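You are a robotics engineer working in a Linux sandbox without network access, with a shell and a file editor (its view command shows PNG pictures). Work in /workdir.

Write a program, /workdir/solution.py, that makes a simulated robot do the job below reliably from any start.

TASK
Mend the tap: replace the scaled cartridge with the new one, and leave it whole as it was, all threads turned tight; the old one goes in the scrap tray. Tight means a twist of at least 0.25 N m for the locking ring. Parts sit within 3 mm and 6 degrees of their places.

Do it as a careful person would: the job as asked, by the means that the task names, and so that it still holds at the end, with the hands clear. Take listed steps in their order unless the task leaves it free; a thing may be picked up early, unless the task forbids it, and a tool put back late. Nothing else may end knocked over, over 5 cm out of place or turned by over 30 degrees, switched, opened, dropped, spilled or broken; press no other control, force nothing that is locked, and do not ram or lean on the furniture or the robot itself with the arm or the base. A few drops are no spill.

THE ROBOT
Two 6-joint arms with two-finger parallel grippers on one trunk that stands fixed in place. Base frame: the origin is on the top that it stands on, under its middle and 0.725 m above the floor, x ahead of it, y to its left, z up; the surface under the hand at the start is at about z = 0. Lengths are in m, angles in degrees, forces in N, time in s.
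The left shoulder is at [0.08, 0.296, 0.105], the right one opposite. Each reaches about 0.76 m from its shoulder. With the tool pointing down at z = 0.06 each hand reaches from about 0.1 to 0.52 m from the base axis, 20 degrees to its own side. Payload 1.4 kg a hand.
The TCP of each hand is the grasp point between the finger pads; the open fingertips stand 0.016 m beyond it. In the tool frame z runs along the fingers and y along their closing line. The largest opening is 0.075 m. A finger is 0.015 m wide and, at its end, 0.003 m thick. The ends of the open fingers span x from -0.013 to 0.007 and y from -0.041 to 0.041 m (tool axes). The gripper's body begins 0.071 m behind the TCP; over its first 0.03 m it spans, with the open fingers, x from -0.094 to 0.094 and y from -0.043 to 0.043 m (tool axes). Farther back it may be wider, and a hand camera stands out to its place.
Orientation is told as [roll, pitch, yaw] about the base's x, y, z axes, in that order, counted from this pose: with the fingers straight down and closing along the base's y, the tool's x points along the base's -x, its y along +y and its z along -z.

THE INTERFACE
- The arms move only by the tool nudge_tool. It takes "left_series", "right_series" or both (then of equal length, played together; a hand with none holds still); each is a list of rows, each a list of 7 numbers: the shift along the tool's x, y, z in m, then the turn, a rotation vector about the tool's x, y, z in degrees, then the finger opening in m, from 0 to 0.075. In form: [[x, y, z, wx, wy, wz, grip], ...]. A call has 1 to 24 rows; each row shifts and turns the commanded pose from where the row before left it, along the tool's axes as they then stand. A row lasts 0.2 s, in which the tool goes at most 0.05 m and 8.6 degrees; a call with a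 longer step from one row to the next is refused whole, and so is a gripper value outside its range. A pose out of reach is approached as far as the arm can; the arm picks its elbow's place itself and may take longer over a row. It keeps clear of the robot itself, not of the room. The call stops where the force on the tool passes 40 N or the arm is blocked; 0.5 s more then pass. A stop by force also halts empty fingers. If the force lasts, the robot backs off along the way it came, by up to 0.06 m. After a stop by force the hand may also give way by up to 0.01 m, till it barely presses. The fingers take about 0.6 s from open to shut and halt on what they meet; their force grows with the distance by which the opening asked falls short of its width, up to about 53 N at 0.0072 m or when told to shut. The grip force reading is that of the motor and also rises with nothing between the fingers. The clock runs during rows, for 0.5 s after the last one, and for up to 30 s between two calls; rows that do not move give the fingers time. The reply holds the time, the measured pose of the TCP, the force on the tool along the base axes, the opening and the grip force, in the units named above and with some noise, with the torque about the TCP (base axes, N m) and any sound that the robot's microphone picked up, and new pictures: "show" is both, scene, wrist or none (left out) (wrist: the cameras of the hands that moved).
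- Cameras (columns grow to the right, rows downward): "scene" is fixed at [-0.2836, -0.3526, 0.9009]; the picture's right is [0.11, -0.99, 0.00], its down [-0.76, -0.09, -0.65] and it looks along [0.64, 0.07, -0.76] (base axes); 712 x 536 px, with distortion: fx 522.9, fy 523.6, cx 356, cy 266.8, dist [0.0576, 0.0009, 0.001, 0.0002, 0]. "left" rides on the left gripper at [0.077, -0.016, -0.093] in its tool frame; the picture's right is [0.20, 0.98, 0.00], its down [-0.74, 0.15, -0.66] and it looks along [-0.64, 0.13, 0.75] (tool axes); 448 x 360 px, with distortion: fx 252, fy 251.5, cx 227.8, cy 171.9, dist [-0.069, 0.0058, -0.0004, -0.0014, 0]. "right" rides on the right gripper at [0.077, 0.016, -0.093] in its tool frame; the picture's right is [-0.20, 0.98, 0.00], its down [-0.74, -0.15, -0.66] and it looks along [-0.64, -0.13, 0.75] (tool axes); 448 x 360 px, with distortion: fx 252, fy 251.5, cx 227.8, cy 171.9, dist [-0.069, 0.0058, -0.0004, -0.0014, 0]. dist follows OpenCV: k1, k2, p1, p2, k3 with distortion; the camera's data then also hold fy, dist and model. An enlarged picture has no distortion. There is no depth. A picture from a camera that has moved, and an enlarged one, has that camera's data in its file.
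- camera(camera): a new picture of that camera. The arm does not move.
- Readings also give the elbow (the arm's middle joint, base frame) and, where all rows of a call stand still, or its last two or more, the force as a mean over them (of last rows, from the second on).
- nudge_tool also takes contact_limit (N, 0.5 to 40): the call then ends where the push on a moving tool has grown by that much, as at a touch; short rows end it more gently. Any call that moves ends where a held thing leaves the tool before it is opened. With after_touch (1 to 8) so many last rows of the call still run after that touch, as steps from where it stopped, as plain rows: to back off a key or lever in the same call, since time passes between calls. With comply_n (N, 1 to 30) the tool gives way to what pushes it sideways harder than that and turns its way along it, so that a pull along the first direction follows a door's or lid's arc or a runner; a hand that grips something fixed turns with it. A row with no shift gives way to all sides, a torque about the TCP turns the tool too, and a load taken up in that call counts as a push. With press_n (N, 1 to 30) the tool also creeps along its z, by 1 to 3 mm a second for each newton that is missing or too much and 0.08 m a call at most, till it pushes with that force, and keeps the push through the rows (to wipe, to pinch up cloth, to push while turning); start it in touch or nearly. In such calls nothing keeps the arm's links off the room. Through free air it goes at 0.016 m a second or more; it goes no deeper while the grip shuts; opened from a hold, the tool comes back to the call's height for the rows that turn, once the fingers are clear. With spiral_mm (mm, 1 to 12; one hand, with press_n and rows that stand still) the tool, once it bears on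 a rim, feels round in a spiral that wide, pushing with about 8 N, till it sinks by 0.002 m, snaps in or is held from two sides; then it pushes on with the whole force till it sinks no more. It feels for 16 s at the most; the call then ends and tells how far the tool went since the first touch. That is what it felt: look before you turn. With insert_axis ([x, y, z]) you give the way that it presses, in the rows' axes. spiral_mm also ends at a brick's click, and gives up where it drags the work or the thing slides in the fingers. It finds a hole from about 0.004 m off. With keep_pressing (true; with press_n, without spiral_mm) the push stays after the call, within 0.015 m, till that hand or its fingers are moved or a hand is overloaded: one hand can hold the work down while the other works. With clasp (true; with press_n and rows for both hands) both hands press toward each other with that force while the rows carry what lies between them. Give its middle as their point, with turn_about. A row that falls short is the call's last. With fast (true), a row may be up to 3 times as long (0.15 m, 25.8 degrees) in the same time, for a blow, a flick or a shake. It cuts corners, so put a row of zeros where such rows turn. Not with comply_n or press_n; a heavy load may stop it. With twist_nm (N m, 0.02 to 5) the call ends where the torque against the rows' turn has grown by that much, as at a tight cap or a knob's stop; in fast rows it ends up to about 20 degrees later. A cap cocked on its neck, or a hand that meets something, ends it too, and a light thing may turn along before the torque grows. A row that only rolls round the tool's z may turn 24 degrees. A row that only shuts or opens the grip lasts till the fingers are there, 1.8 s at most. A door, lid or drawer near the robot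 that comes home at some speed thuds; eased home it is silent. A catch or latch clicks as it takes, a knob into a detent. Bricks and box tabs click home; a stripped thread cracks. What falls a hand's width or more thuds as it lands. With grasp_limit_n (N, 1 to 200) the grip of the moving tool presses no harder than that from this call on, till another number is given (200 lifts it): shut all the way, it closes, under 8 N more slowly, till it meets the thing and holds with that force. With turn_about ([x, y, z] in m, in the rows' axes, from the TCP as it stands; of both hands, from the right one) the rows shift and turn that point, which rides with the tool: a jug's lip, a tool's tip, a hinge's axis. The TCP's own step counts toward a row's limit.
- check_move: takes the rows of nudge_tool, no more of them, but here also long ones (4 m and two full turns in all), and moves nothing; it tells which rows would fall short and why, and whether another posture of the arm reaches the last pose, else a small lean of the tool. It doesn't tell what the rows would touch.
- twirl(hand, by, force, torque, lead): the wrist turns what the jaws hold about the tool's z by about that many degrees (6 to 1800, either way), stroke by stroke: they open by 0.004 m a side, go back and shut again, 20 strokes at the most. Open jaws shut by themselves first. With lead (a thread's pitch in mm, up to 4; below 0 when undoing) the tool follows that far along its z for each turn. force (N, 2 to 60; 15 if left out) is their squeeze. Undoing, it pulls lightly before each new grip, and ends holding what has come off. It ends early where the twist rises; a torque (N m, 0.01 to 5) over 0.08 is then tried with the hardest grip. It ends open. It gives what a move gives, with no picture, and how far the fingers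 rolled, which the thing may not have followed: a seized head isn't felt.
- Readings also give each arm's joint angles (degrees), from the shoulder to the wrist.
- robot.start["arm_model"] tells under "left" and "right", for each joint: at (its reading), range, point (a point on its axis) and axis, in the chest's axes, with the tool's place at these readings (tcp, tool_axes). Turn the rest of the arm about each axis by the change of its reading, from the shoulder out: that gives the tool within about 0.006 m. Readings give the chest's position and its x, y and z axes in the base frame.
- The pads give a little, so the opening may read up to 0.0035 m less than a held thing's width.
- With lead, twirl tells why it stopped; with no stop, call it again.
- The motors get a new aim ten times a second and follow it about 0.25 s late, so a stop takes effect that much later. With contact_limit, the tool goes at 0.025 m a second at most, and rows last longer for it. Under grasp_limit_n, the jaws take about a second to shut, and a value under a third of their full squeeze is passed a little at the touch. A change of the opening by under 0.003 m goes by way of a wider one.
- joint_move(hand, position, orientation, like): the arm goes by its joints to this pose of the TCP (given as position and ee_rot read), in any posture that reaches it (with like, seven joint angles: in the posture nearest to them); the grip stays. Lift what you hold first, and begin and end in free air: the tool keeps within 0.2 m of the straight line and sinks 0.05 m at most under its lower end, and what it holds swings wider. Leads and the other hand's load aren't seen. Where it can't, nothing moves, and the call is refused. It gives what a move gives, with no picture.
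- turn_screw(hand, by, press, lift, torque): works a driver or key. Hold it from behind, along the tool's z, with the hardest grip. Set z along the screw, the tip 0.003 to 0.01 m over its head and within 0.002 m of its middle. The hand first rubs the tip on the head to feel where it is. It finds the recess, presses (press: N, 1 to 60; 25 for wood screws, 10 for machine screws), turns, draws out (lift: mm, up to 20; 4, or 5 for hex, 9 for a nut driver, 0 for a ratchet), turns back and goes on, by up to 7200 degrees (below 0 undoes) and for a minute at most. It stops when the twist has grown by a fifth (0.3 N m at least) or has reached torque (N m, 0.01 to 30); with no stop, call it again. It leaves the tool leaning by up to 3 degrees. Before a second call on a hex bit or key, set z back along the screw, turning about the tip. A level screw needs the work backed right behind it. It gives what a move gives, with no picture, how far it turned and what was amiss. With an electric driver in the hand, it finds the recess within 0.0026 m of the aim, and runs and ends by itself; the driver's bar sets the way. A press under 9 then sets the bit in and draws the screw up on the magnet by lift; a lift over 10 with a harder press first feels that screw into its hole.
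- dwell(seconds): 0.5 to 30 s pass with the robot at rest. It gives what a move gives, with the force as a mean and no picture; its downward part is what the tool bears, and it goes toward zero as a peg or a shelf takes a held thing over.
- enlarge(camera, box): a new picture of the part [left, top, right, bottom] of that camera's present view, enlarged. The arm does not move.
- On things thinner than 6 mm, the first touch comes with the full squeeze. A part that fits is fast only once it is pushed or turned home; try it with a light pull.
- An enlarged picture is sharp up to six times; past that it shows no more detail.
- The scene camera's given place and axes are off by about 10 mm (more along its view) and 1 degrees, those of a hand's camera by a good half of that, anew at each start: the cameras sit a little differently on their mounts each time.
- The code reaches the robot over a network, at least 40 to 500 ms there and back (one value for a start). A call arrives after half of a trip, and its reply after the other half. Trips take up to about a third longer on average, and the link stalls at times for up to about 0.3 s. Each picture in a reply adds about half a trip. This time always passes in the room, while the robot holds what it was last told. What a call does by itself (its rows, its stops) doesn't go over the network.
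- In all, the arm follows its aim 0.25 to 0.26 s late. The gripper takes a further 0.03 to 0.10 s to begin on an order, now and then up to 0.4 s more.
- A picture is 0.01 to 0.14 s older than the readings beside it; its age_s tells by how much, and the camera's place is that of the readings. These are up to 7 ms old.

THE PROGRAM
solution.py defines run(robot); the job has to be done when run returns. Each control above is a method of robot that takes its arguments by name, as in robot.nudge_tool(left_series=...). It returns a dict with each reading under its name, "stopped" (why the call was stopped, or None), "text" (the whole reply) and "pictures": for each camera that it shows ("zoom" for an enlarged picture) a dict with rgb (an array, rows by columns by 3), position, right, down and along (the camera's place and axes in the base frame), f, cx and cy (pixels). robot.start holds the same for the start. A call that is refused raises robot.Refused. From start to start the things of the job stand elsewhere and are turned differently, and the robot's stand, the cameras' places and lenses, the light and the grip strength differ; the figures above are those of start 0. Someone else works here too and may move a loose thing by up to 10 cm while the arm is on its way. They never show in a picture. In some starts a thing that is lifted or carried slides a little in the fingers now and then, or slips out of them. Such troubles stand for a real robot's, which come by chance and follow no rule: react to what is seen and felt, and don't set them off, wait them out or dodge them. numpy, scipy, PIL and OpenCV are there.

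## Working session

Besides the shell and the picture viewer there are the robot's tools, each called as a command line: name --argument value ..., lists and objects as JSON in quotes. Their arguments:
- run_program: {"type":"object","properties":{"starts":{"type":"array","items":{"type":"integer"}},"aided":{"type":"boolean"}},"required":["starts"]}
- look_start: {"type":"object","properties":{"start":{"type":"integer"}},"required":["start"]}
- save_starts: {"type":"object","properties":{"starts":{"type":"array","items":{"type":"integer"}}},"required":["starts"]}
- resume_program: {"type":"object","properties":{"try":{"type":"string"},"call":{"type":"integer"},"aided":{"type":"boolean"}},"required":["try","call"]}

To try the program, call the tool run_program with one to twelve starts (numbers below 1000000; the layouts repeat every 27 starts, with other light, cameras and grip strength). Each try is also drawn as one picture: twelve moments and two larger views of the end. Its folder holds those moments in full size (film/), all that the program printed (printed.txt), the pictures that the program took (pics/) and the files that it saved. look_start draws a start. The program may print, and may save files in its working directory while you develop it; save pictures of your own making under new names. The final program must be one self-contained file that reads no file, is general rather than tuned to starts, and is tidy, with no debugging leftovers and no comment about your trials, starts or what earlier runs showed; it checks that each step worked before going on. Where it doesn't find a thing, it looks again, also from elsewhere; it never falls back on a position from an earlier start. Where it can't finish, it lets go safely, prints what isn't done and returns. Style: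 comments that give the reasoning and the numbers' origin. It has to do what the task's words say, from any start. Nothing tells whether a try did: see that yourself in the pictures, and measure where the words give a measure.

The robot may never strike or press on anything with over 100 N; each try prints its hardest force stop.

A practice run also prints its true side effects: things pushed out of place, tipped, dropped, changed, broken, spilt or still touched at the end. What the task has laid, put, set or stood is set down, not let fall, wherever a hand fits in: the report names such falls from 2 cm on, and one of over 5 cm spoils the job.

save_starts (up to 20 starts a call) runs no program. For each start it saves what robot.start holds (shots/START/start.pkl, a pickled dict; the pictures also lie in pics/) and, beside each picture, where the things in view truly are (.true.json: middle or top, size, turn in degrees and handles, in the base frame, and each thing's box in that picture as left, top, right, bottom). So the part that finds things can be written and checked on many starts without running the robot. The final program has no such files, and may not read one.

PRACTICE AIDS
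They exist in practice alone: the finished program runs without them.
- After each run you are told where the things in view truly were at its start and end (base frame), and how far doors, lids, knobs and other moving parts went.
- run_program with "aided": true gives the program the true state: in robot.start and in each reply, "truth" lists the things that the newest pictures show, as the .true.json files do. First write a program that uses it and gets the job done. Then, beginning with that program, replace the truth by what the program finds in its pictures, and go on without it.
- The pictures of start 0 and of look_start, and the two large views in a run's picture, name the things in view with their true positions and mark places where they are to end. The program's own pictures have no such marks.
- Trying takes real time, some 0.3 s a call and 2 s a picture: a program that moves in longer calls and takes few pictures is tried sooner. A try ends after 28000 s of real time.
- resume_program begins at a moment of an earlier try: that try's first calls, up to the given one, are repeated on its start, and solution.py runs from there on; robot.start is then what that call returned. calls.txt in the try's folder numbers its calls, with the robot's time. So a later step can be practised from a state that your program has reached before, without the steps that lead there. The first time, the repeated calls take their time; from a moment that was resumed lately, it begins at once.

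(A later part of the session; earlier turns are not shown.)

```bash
        return needed + 4 if needed > 0.5 else 0  # the sag takes 4 degrees

    def free_spots(self, arms, part):
        """Bare places within easy reach of these arms, the best first."""
        room = ndimage.distance_transform_edt(self.bare) * TABLE_CELL
        things = self.obstacles(part)
        gap = (apart(TABLE[:, :, None], things) - things[:, 2]).min(2)
        gap = np.minimum(gap, apart(TABLE, (0, 0)) - 0.09)  # the mast, and the hand's own breadth
        gap = np.minimum(gap, apart(TABLE, self.tray) - 0.085)
        merit = np.minimum(gap, 0.11) + 0.7 * np.minimum(room, 0.09) - 0.1 * apart(TABLE, place(self.tap))
        for arm in arms:
            radius = apart(TABLE, arm.base)
            merit -= 0.4 * np.abs(radius - 0.26) + (radius > 0.41) + (TABLE[..., 0] < arm.base[0] + 0.07)
        for spot in self.spoilt:
            merit -= apart(TABLE, spot) < 0.04
        return [TABLE[cell] for cell in peaks(np.where((gap > 0.055) & (room > 0.01), merit, -1), 5, -0.5, 6)]

    # ---- handling

    def take(self, arm, part, pose, hold):
        """Come down round a part and grip it; measure(), given the view, renews its pose."""
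        on_tap = part in self.stack
        arm.open(2 * part.radius + (0.016 if self.clearance(pose @ inverse(hold), 2 * part.radius + 0.016, part)
                                    > 0.005 else 0.012))
        over = shift(z=part.height - part.grip + 0.024)  # the fingertips 8 mm over the part
        arm.travel(arm.leaned(pose @ over @ inverse(hold), place(pose @ shift(z=part.height))))
        for lift in (shift(z=0.014), np.eye(4), np.eye(4)):
            if on_tap:
                seen = self.tap
                self.track_tap()
                pose = self.tap @ inverse(seen) @ pose
            else:
                view = arm.zoom(apply(pose, np.vstack(part.blocks()) * 1.5))
                pose, share, _ = fit(view, part.outline, pose, [0.004] * 3 + [1.2, 1.2, 3], 0.004)
                if share < 0.35:
                    arm.move([arm.above(arm.pose)])
                    raise Slipped(f"the {part.name} is not where it was")
                self.loose[part] = pose
            arm.settle(pose @ lift @ inverse(hold), tries=1 if lift[2, 3] else 2)
        arm.close(part, pose, 50 if part is RING else 30)

    def lift(self, arm, pose, z):
        """Raise the held part along the z of a pose until its foot is this high over it."""
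        foot = inverse(pose) @ arm.pose @ arm.hold
        goal = pose @ shift(z=z - foot[2, 3]) @ inverse(pose) @ arm.pose
        first = shift(*(place(goal) - place(arm.pose)) * 0.6) @ arm.pose
        goal = arm.leaned(goal, place(goal @ arm.hold))
        arm.move([first, goal], 0.008)
        arm.settle(goal, 0.004, 2)

    def pick_up(self, arm, part, lean=0, extra=None):
        """Pick a part up from the table. Returns False if this arm cannot get at it."""
        self.locate(arm, part)
        pose = self.loose[part]
        hold = self.choose(arm, part, pose, self.holds(arm, part, pose, lean), extra)
        if hold is None:
            return False
        self.take(arm, part, pose, hold)
        self.lift(arm, self.loose[part], 0.025)
        self.track_held(arm)
        return True

    def let_go(self, arm):
        """Open the fingers and draw them up past the part's top."""
        part, pose = arm.held, arm.pose @ arm.hold
        arm.open(2 * part.radius + 0.014)
        goal = shift(*pose[:3, 2] * (part.height - part.grip + 0.026)) @ arm.pose
        arm.move([shift(*pose[:3, 2] * 0.015) @ arm.pose, arm.leaned(goal, place(pose))], 0.015)
        return pose

    def set_down(self, arm, spot, check=False):
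        """Stand the held part at a spot. With check, first see that the table is bare there."""
        part = arm.held
        level = shift(*spot) @ self.level(arm, spot)
        facing = heading(spot - arm.base) - heading(apply(frame(inverse(arm.hold)[:3, :3]), [-1, 0, 0]))
        for roll in (0, -45, 45, -80, 80):
            pose = level @ turn(z=facing + roll)
            tool = pose @ inverse(arm.hold)
            if arm.reaches(tool) and arm.free(arm.route(arm.pose, tool)):
                break
        else:
            return False
        if check:
            arm.travel(arm.above(tool))
            view = self.look(arm)
            cells = grid(spot, 0.045, 0.004)
            seen = view.shows(view.pixels(cells)) & (apart(cells, spot) < 0.045)
            if seen.sum() > 50 and view.from_above(view.colour("wood"), cells)[seen].mean() < 0.85:
                return False
        ready = arm.leaned(shift(z=0.02) @ tool, place(pose))
        arm.travel(ready)
        self.track_held(arm)
        arm.settle(arm.leaned(shift(z=0.012) @ pose @ inverse(arm.hold), place(pose)), 0.002, 2)
        if not arm.press(-UP, 0.04, 5):
            raise Trouble(f"found nothing to stand the {part.name} on")
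        self.loose[part] = self.let_go(arm)
        return True

    def park(self, arm, users):
        """Stand the held part on a free spot where these arms can take it."""
        part = arm.held
        for _ in range(6):
            for spot in self.free_spots(users, part)[:1]:
                if self.set_down(arm, spot, check=True):
                    return
                self.spoilt.append(spot)
        raise Trouble(f"found no room for the {part.name}")

    def tap_view(self, hold):
        """A cost for a hold at the tap: the less of the plate the camera would see, the higher."""
        camera = self.tap @ shift(z=0.08) @ inverse(hold) @ self.arm.given_mount
        edges = tap_outline(self.stack)(apply(inverse(self.tap), place(camera)) / MM)
        return -sum(edge.seen.sum() for edge in edges[:14]) / 100

    def take_off(self, part, lean=0):
        """Take the top part off the tap."""
        arm, pose = self.arm, self.tap @ shift(z=part.seat)
        hold = self.choose(arm, part, pose, self.holds(arm, part, pose, lean), self.tap_view) if lean else None
        if hold is None:
            hold = self.choose(arm, part, pose, self.holds(arm, part, pose), self.tap_view)
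        if hold is None:
            raise Trouble(f"the hand cannot get at the {part.name}")
        self.take(arm, part, pose, hold)
        if part is RING:
            self.unscrew()
        self.stack.remove(part)
        self.lift(arm, self.tap, self.clear_height())
        self.track_held(arm)

    def clear_height(self):
        """The height from which a part's foot can move off the tap sideways."""
        return (NEW.seat + NEW.height if self.stack else NEW.entry) + 0.008

    def roll(self, angle, pace, **options):
        """Turn the tool about its own axis, anticlockwise as seen from above."""
        count = max(1, int(np.ceil(abs(angle) / pace)))
        return self.arm.play([self.arm.row(wz=-angle / count)] * count, **options)

    def regrip_ring(self, roll):
        """Let go of the ring, turn the hand to this roll and grip it again."""
        arm = self.arm
        ring = inverse(self.tap) @ arm.pose @ arm.hold
        arm.open(0.068)
        self.roll(roll - arm.polar(arm.pose)[5], 23)
        self.track_tap()
        pose = self.tap @ shift(z=np.clip(ring[2, 3], RING.seat, RING.entry))
        facing = heading(apply(frame((inverse(pose) @ arm.pose)[:3, :3]), [-1, 0, 0]))
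        arm.settle(pose @ shift(z=RING.grip) @ turn(z=facing) @ frame(HANGING), tries=2)
        arm.close(RING, pose, 50)

    def unscrew(self):
        """Turn the ring in strokes until it follows a light pull; it has about four turns of thread."""
        arm = self.arm
        for _ in range(16):
            self.roll(100 - arm.polar(arm.pose)[5], 14)
            before = place(arm.pose)
            arm.play([arm.row(z=-0.005)] * 2 + [arm.row()])
            if (place(arm.pose) - before) @ self.tap[:3, 2] > 0.0055:  # on its thread it gives 3 mm at most
                return
            arm.play([arm.row(z=0.009)])
            self.regrip_ring(-100)
        raise Trouble("the locking ring does not come off")

    def screw_down(self):
        """Turn the ring in strokes until the twist rises with the ring at the end of its thread."""
        arm = self.arm
        for _ in range(16):
            arm.play([arm.row(z=0.003)])
            stopped = self.roll(-100 - arm.polar(arm.pose)[5], 8, twist_nm=0.45)
            if stopped:
                return
            self.regrip_ring(100)
        raise Trouble("the locking ring does not get tight")

    def put_on(self, part):
        """Put the held part on the tap."""
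        arm, seat = self.arm, self.tap @ shift(z=part.seat)
        yaws = [0] if part is HANDLE else range(0, 360, 15)
        hold = self.choose(arm, part, seat, [arm.hold @ turn(z=-yaw) for yaw in yaws], self.tap_view)
        if hold is None:
            raise Trouble(f"the hand cannot bring the {part.name} to its seat")
        facing = turn(z=angles(inverse(hold) @ arm.hold)[2])

        def over(z):
            foot = self.tap @ shift(z=z) @ facing
            return arm.leaned(foot @ inverse(arm.hold), place(foot))

        def align(z, tolerance):
            self.track_held(arm)
            self.track_tap()
            arm.settle(over(z), tolerance, 4, 0.01)

        arm.travel(over(self.clear_height() + 0.01))
        align(self.clear_height(), 0.0015)
        for attempt in range(4):
            if part.entry + 0.015 < self.clear_height():
                arm.settle(over(part.entry + 0.008), 0.001, 2, 0.01)
            align(part.entry + 0.003, 0.0005)
            arm.press(-self.tap[:3, 2], part.entry - part.seat + 0.012, 5 if part in (NEW, RING) else 9)
            height = (inverse(self.tap) @ arm.pose @ arm.hold)[2, 3]
            if height < (0.0645 if part is RING else part.seat + 0.003):
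                break
            self.lift(arm, self.tap, part.entry + 0.005)
        else:
            raise Trouble(f"the {part.name} does not go onto its seat")
        self.stack.append(part)
        self.loose.pop(part, None)
        if part is RING:
            self.screw_down()
        self.let_go(arm)
        print(part.name, "sits", self.sits(part))

    # ---- the steps

    def strip(self, part):
        self.take_off(part)
        self.park(self.arm, [self.arm])

    def scrap(self):
        arm = self.arm
        thrower = min(self.arms, key=lambda other: apart(other.base, self.tray))

        def aim():
            inward = unit(thrower.base - self.tray)
            return self.tray + inward * np.clip(apart(thrower.base, self.tray) - 0.5, 0, 0.015) + UP * 0.004

        self.take_off(OLD, self.lean_for(arm, aim()) if thrower is arm else 0)
        if thrower is not arm:
            self.park(arm, self.arms)
            self.lookout(arm, 0)
            self.pick_up(thrower, OLD, self.lean_for(thrower, aim()))
        middle, share = find_tray(self.hover(thrower, self.tray))
        if share > 0.7:
            self.tray = middle
        if not self.set_down(thrower, aim()):
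            raise Trouble("the scrap tray is out of reach")
        self.lookout(thrower, 0 if thrower is not arm else thrower.polar(thrower.pose)[0])

    def refit(self, part):
        arm, helper = self.arms
        if apart(arm.base, place(self.loose[part])) > 0.5:
            self.lookout(arm, 0)
            self.pick_up(helper, part)
            self.park(helper, self.arms)
            self.lookout(helper, 0)

        def fits_tap(hold):
            tool = self.tap @ shift(z=part.seat) @ inverse(hold)
            return abs(arm.polar(tool)[5]) / 100 if arm.reaches(tool) else np.inf

        if not self.pick_up(arm, part, extra=fits_tap if part is HANDLE else None):
            if not self.pick_up(arm, part, self.lean_for(arm, place(self.loose[part])) or 12):
                raise Trouble(f"the hand cannot get at the {part.name}")
            self.park(arm, [arm])
            self.pick_up(arm, part)
        self.put_on(part)

    def work(self):
        self.find_tap()
        self.find_new()
        self.find_tray()
        for part in (HANDLE, DOME, RING):
            self.strip(part)
        self.scrap()
        for part in (NEW, RING, DOME, HANDLE):
            self.refit(part)
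        self.lookout(self.arm, 0)


def run(robot):
    job = Job(robot)
    try:
        job.work()
    except Trouble as trouble:
        print("Not done:", trouble)
E
cat > dev/hook.py <<'E'


# ======================= development hooks (not in the final file)
import pickle as _pk, time as _tm, re as _re, traceback as _tb, builtins as _bi, functools as _ft
np.set_printoptions(precision=1, suppress=True, linewidth=250)
_log = open("log.txt", "w"); _FITS = []; _VIEWS = []; _S = dict(depth=0, t=0.0, job=None, n=0)
def _say(*a): _log.write("%6.1f %s%s\n" % (_S["t"], " " * _S["depth"], " ".join(map(str, a)))); _log.flush()
def print(*a): _say("PRINT", *a); _bi.print("%.0f" % _S["t"], *a)
def _eul(T): return Rotation.from_matrix(T[:3, :3]).as_euler("xyz", degrees=True)
def _show(x):
    if isinstance(x, np.ndarray) and x.shape == (4, 4): return f"<{place(x) * 1000}{_eul(x)}>"
    if isinstance(x, np.ndarray) and x.size <= 3: return str(x * 1000)
    if isinstance(x, (Part, Camera)): return x.name
    if isinstance(x, (list, tuple)): return "(" + ",".join(_show(i) for i in x[:4]) + ")"
    if isinstance(x, (float, np.floating)): return "%.4g" % x
    return str(x) if isinstance(x, (int, bool, str, np.integer, np.bool_, type(None))) else "."
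class _Robot:
    def __init__(s, r): s._r = r; s.start = r.start; s.Refused = r.Refused; s.last = {}
    def __getattr__(s, name):
        def call(**k):
            r = getattr(s._r, name)(**k); _S["n"] += 1; _S["t"] = r.get("time", _S["t"])
            if name == "nudge_tool":
                h = "left" if "left_series" in k else "right"; rows = np.array(k[h + "_series"])
                ex = [l for l in r["text"].split("\n") if not l.startswith(("left", "right", "time", "chest"))]
                _say(f"#{_S['n']} {h[0]} {len(rows)}r d={rows[:, :3].sum(0) * 1000} w={rows[:, 3:6].sum(0)} g={rows[-1, 6] * 1000:.0f}", {a: b for a, b in k.items() if "series" not in a} or "",
                     f"-> p={np.array(r[h + '_position']) * 1000} e={r[h + '_ee_rot']} F={r[h + '_wrist_force']} Tz={r[h + '_ft_torque'][2]} o={r[h + '_opening'] * 1000:.1f}", *[e[:150] for e in ex])
            elif name == "check_move":
                if "short" in r["text"]: _say(f"#{_S['n']} check", r["text"][:130])
            elif name in ("camera", "enlarge"):
                T = r.get("truth"); s.last = {t["name"]: t for t in (T if isinstance(T, list) else T["things"])} if T else {}
                _S["truth"] = s.last
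            else: _say(f"#{_S['n']}", name, k, r["text"][-200:])
            return r
        return call
def _trace(cls, names):
    for name in names:
        if not hasattr(cls, name): continue
        def wrap(f, name):
            @_ft.wraps(f)
            def g(self, *a, **k):
                _say(name.upper(), *map(_show, a)); _S["depth"] += 1; _S.setdefault("stack", []).append(name)
                try: out = f(self, *a, **k)
                finally: _S["depth"] -= 1; _S["stack"].pop()
                if out is not None and not isinstance(out, View): _say("=", _show(out))
                return out
            return g
        setattr(cls, name, wrap(getattr(cls, name), name))
_trace(Job, [n for n, f in vars(Job).items() if callable(f) and n not in ("__init__", "look", "look_round", "level", "obstacles", "clearance", "holds", "tap_view", "clear_height", "work", "roll")])
_trace(Arm, ["calibrate", "press"])
_taken = Camera.taken
def _tk(self, picture, wood=None):
    v = _taken(self, picture, wood); v.id = len(_VIEWS); j = _S["job"]
    _VIEWS.append(dict(pic={k: (cv2.imencode(".jpg", x, [cv2.IMWRITE_JPEG_QUALITY, 96, cv2.IMWRITE_JPEG_SAMPLING_FACTOR, cv2.IMWRITE_JPEG_SAMPLING_FACTOR_444])[1] if k == "rgb" else x) for k, x in picture.items()}, corr=self.correction, wood=v.wood, cam=self.name, n=_S["n"], t=_S["t"], where=list(_S.get("stack", [])), truth=_S.get("truth"),
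                       stack=[p.name for p in j.stack] if j else None, held=getattr(getattr(self, "held", None), "name", None), hold=getattr(self, "hold", None), tap=j.tap if j else None,
                       width=getattr(self, "width", None), mount=getattr(self, "given_mount", np.eye(4)) @ self.correction))
    return v
Camera.taken = _tk
_fit = fit
def fit(view, outline, guess, play, reach=0.005, pivot=None):
    out = _fit(view, outline, guess, play, reach, pivot); d = inverse(guess) @ out[0]
    _say(f"fit v{view.id} {outline.__name__[:-8]} {out[1]:.2f}/{out[2]} moved {place(d) * 1000}{angles(d)} -> {_show(out[0])}")
    _FITS.append(dict(v=view.id, name=outline.__name__, guess=guess, pose=out[0], share=out[1], count=out[2], where=list(_S.get("stack", [])), px=[p[2].astype(np.float16) for p in project(view, outline, out[0])]))
    return out
_init = Job.__init__
def _ini(self, robot): _init(self, robot); _S["job"] = self
Job.__init__ = _ini
_run = run
def run(robot):
    try: _run(_Robot(robot))
    except Exception:
        _say(_tb.format_exc()); _bi.print(_tb.format_exc()[-900:])
    finally:
        _pk.dump(dict(views=_VIEWS, fits=_FITS), open("log.pkl", "wb"))
E
cat > dev/build.sh <<'E'
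#!/bin/bash
cd /workdir; cat dev/s1_base.py dev/s2_fit.py dev/s3_arm.py dev/s4_job.py > solution.py
[ "$1" = final ] || cat dev/hook.py >> solution.py
python3 -m py_compile solution.py && rm -rf __pycache__ && wc -l solution.py
E
chmod +x dev/build.sh; dev/build.sh
cat > /tmp/c6.py <<'E'
exec(open('/workdir/dev/lib.py').read())
exec(open('/workdir/dev/s3_arm.py').read())
class R: pass
r=R();r.start=pickle.load(open('/workdir/shots/9/start.pkl','rb'))
for h in('right','left'):
  a=Arm(r,h);print(a.polar(a.pose))
  t0=time.time()
  for p in [(0,.3,.1,0,0,0),(60,.3,.1,0,0,100),(60,.3,.1,0,0,-100),(-40,.6,.04,0,0,0),(20,.33,.14,-4,0,0),(80,.16,.165,10,0,0),(0,.5,.165,10,0,0),(10,.2,.02,0,0,125)]:
    T=a.from_polar(*p);print(p,a.polar(T),a.reaches(T),a.polar(a.leaned(T))[3])
  print(time.time()-t0)
  rt=a.route(a.pose,a.from_polar(60,.3,.1,0,0,-50));print(len(rt),len(a.rows(rt,.045,8.5)))
E
python3 /tmp/c6.py
```

```text
1417 solution.py
[-17.8   0.2   0.1  -0.5   0.4  18.1]
(0, 0.3, 0.1, 0, 0, 0) [ 0.   0.3  0.1 -0.   0.   0. ] True -0.0
(60, 0.3, 0.1, 0, 0, 100) [ 60.    0.3   0.1  -0.    0.  100. ] True -0.0
(60, 0.3, 0.1, 0, 0, -100) [  60.     0.3    0.1   -0.     0.  -100. ] True -0.0
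(-40, 0.6, 0.04, 0, 0, 0) [-40.    0.6   0.   -0.    0.    0. ] False 31.999999999999993
(20, 0.33, 0.14, -4, 0, 0) [20.   0.3  0.1 -4.   0.   0. ] False -0.9999999999999998
(80, 0.16, 0.165, 10, 0, 0) [80.   0.2  0.2 10.   0.   0. ] True 9.999999999999998
(0, 0.5, 0.165, 10, 0, 0) [ 0.   0.5  0.2 10.   0.   0. ] False 27.000000000000004
(10, 0.2, 0.02, 0, 0, 125) [ 10.    0.2   0.   -0.    0.  125. ] True -0.0
0.32305002212524414
17 17
[-0.6  0.3  0.1 -1.  -0.3  0.6]
(0, 0.3, 0.1, 0, 0, 0) [ 0.   0.3  0.1 -0.   0.   0. ] True -0.0
(60, 0.3, 0.1, 0, 0, 100) [ 60.    0.3   0.1  -0.    0.  100. ] False -0.0
(60, 0.3, 0.1, 0, 0, -100) [  60.     0.3    0.1   -0.     0.  -100. ] True -0.0
(-40, 0.6, 0.04, 0, 0, 0) [-40.    0.6   0.   -0.    0.    0. ] False 31.999999999999993
(20, 0.33, 0.14, -4, 0, 0) [20.   0.3  0.1 -4.   0.   0. ] False -0.9999999999999998
(80, 0.16, 0.165, 10, 0, 0) [80.   0.2  0.2 10.   0.   0. ] True 9.999999999999998
(0, 0.5, 0.165, 10, 0, 0) [ 0.   0.5  0.2 10.   0.   0. ] False 27.000000000000004
(10, 0.2, 0.02, 0, 0, 125) [ 10.    0.2   0.   -0.    0.  125. ] False -0.0
0.5656118392944336
17 17
```

```bash
cd /workdir; ls; ls dev; cat dev/build.sh; cat dev/s1_base.py
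```

```text
dev
pics
runs
shots
solution.py
start0
build.sh
e1.py
e2.py
e3.py
e4.py
e5.py
e6.py
e7.py
e8.py
ex.py
finger.pkl
hook.py
kin.py
layouts.py
lib.py
mont.py
mv.py
s1_base.py
s2_fit.py
s3_arm.py
s4_job.py
sl.sh
state9.pkl
t1.py
t2.py
t3.py
t4.py
t5.py
t6.py
t7.py
t8.py
vis.py
#!/bin/bash
cd /workdir; cat dev/s1_base.py dev/s2_fit.py dev/s3_arm.py dev/s4_job.py > solution.py
[ "$1" = final ] || cat dev/hook.py >> solution.py
python3 -m py_compile solution.py && rm -rf __pycache__ && wc -l solution.py
"""Mend a mixer tap: strip it, scrap the scaled cartridge, fit the new one and rebuild it.

The order is the leaflet's: handle, cover dome, locking ring and cartridge come off, and go
back the other way round. The arm nearest to the tap does the work; the other one only
passes on what the first cannot reach.

The arm's readings are wrong by millimetres and degrees, but they are steady. So nothing is
aimed by them alone: a hand's camera measures both the held part and its seat, and the hand
moves by the difference. Poses are 4 x 4 matrices in the base frame, lengths are in metres
and angles in degrees. The sizes of the parts were measured from enlarged pictures.
"""
import cv2
import numpy as np
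from scipy import ndimage
from scipy.spatial.transform import Rotation

MM = 0.001
UP = np.array([0.0, 0.0, 1.0])
HANGING = np.diag([-1.0, 1.0, -1.0])  # the tool's axes at roll = pitch = yaw = 0


class Trouble(Exception):
    """A step cannot be done."""


class Slipped(Trouble):
    """The part is not, or no longer, between the fingers."""


# ---------------------------------------------------------------------------- geometry

def frame(axes=np.eye(3), at=(0, 0, 0)):
    pose = np.eye(4)
    pose[:3, :3], pose[:3, 3] = axes, at
    return pose


def shift(x=0.0, y=0.0, z=0.0):
    return frame(at=(x, y, z))


def turn(x=0.0, y=0.0, z=0.0):
    """The pose of a turn by this rotation vector."""
    return frame(Rotation.from_rotvec([x, y, z], degrees=True).as_matrix())


def inverse(pose):
    return frame(pose[:3, :3].T, -pose[:3, :3].T @ pose[:3, 3])


def apply(pose, points):
    return np.asarray(points) @ pose[:3, :3].T + pose[:3, 3]


def place(pose):
    return pose[:3, 3]


def angles(pose):
    """The rotation vector of a pose."""
    return Rotation.from_matrix(pose[:3, :3]).as_rotvec(degrees=True)


def length(vector):
    return np.linalg.norm(vector, axis=-1)


def unit(vector):
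    return vector / length(vector)[..., None]


def apart(a, b):
    """The distance between points as seen from above."""
    return length(np.asarray(a)[..., :2] - np.asarray(b)[..., :2])


def heading(vector):
    return np.degrees(np.arctan2(vector[1], vector[0]))


def tilt(pose):
    return np.degrees(np.arccos(np.clip(pose[2, 2], -1, 1)))


def compass(count):
    """Level unit vectors, evenly spread."""
    angle = np.arange(count) * 2 * np.pi / count
    return np.stack([np.cos(angle), np.sin(angle), 0 * angle], 1)


def grid(centre, half, cell, z=0.0):
    """A square of points on a level plane: x grows with the row and y with the column."""
    steps = np.arange(-round(half / cell), round(half / cell) + 1) * cell
    return np.stack(np.meshgrid(centre[0] + steps, centre[1] + steps, [z], indexing="ij"), -1)[:, :, 0]


# ---------------------------------------------------------------------------- pictures

def sample(image, pixels):
    pixels = pixels.astype(np.float32)
    return cv2.remap(image, pixels[..., 0], pixels[..., 1], cv2.INTER_LINEAR, borderMode=cv2.BORDER_REPLICATE)


class View:
    """A picture with the pose and the lens of its camera."""

    def __init__(self, picture, correction=np.eye(4), wood=None):
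        self.rgb = picture["rgb"].astype(np.float32)
        self.size = np.array(self.rgb.shape[1::-1])
        self.focal = np.array([picture["f"], picture.get("fy", picture["f"])])
        self.centre = np.array([picture["cx"], picture["cy"]])
        self.dist = np.array(picture.get("dist", np.zeros(5)), float)
        axes = np.array([picture["right"], picture["down"], picture["along"]]).T
        self.pose = frame(Rotation.from_matrix(axes).as_matrix(), picture["position"]) @ correction
        self.hidden = np.zeros(self.rgb.shape[:2], np.uint8)
        # Logarithms of red and blue over green do not change with brightness, and a colour
        # cast only adds to them. Taking off the table's own values removes the cast.
        red, green, blue = np.moveaxis(cv2.GaussianBlur(self.rgb, (0, 0), 0.7) + 4, -1, 0)
        tint = np.stack([np.log(red / green), np.log(blue / green)], -1)
        self.wood = self.wood_tint(tint) if wood is None else wood
        self.tint = tint - self.wood

    @staticmethod
    def wood_tint(tint):
        """Under a neutral light the table's tint is about (0.23, -0.27); casts add up to 0.12."""
        usual = np.array([0.23, -0.27], np.float32)
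        near = tint[length(tint - usual) < 0.17]
        if len(near) < 500:
            return usual
        warmth = near[:, 0] - near[:, 1]  # the floor can be in that range too, but it is paler
        return np.median(near[warmth > np.percentile(warmth, 80) - 0.1], 0)

    @property
    def eye(self):
        return place(self.pose)

    def pixels(self, points):
        local = apply(inverse(self.pose), points)
        x, y = np.moveaxis(local[..., :2] / np.maximum(local[..., 2:], 1e-3), -1, 0)
        k1, k2, p1, p2, k3 = self.dist
        r2 = np.minimum(x * x + y * y, 4)  # far outside the picture the lens model folds back
        k = 1 + r2 * (k1 + r2 * (k2 + r2 * k3))
        bent = [x * k + 2 * p1 * x * y + p2 * (r2 + 2 * x * x), y * k + p1 * (r2 + 2 * y * y) + 2 * p2 * x * y]
        return np.stack(bent, -1) * self.focal + self.centre

    def scale(self, point):
        """Pixels per metre at a point."""
        return self.focal[0] / max(apply(inverse(self.pose), point)[2], 0.02)

    def shows(self, pixels, margin=0):
        inside = np.all((pixels >= margin) & (pixels <= self.size - 1 - margin), -1)
        column, row = np.moveaxis(np.clip(pixels, 0, self.size - 1).round().astype(int), -1, 0)
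        return inside & (self.hidden[row, column] == 0)

    def hide(self, points):
        """Rule out what lies within the outline of these points, and a millimetre round it."""
        outline = cv2.convexHull(np.clip(self.pixels(points), -9999, 9999).round().astype(np.int32))
        cv2.fillPoly(self.hidden, [outline], 1)
        cv2.polylines(self.hidden, [outline], True, 1, int(2 * MM * self.scale(points.mean(0))) + 3)

    def colour(self, name):
        """How surely, from 0 to 1, each pixel has this colour.

        Against the table's, the tint of the plate is (-0.48, 0.53), of the new cartridge
        (-0.62, 0.64), of white or grey (-0.23, 0.27), of the tray (0.75, 0.1) and of brass
        (0, -0.6). Each ramp lies between its colour and the nearest other one.
        """
        u, v = np.moveaxis(self.tint, -1, 0)
        ramp = {"wood": lambda: (0.17 - np.hypot(u, v - 0.02)) / 0.05,
                "blue": lambda: ((v - u) / 2 - 0.38) / 0.07,
                "red": lambda: np.minimum(u - 0.17, v + 0.15) / 0.08,
                "brass": lambda: (-0.2 - v) / 0.1}[name]()
        return np.clip(ramp, 0, 1).astype(np.float32)

    def from_above(self, image, points):
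        """The values of an image at a grid of points; 0 where the picture does not show them."""
        pixels = self.pixels(points)
        return sample(image, pixels) * self.shows(pixels)

    def contrast(self, kind):
        """An image that rises where an edge of this kind is crossed outward."""
        red, green, blue = np.moveaxis(self.rgb, -1, 0)
        return {"blue": lambda: red - blue,
                "not blue": lambda: blue - red,
                "red": lambda: (green + blue) / 2 - red,
                "brass": lambda: blue - (red + green) / 2,
                "dark": lambda: self.rgb.mean(2),
                "bright": lambda: -self.rgb.mean(2),
                "any": lambda: self.rgb / np.float32(3 ** 0.5)}[kind]()
```

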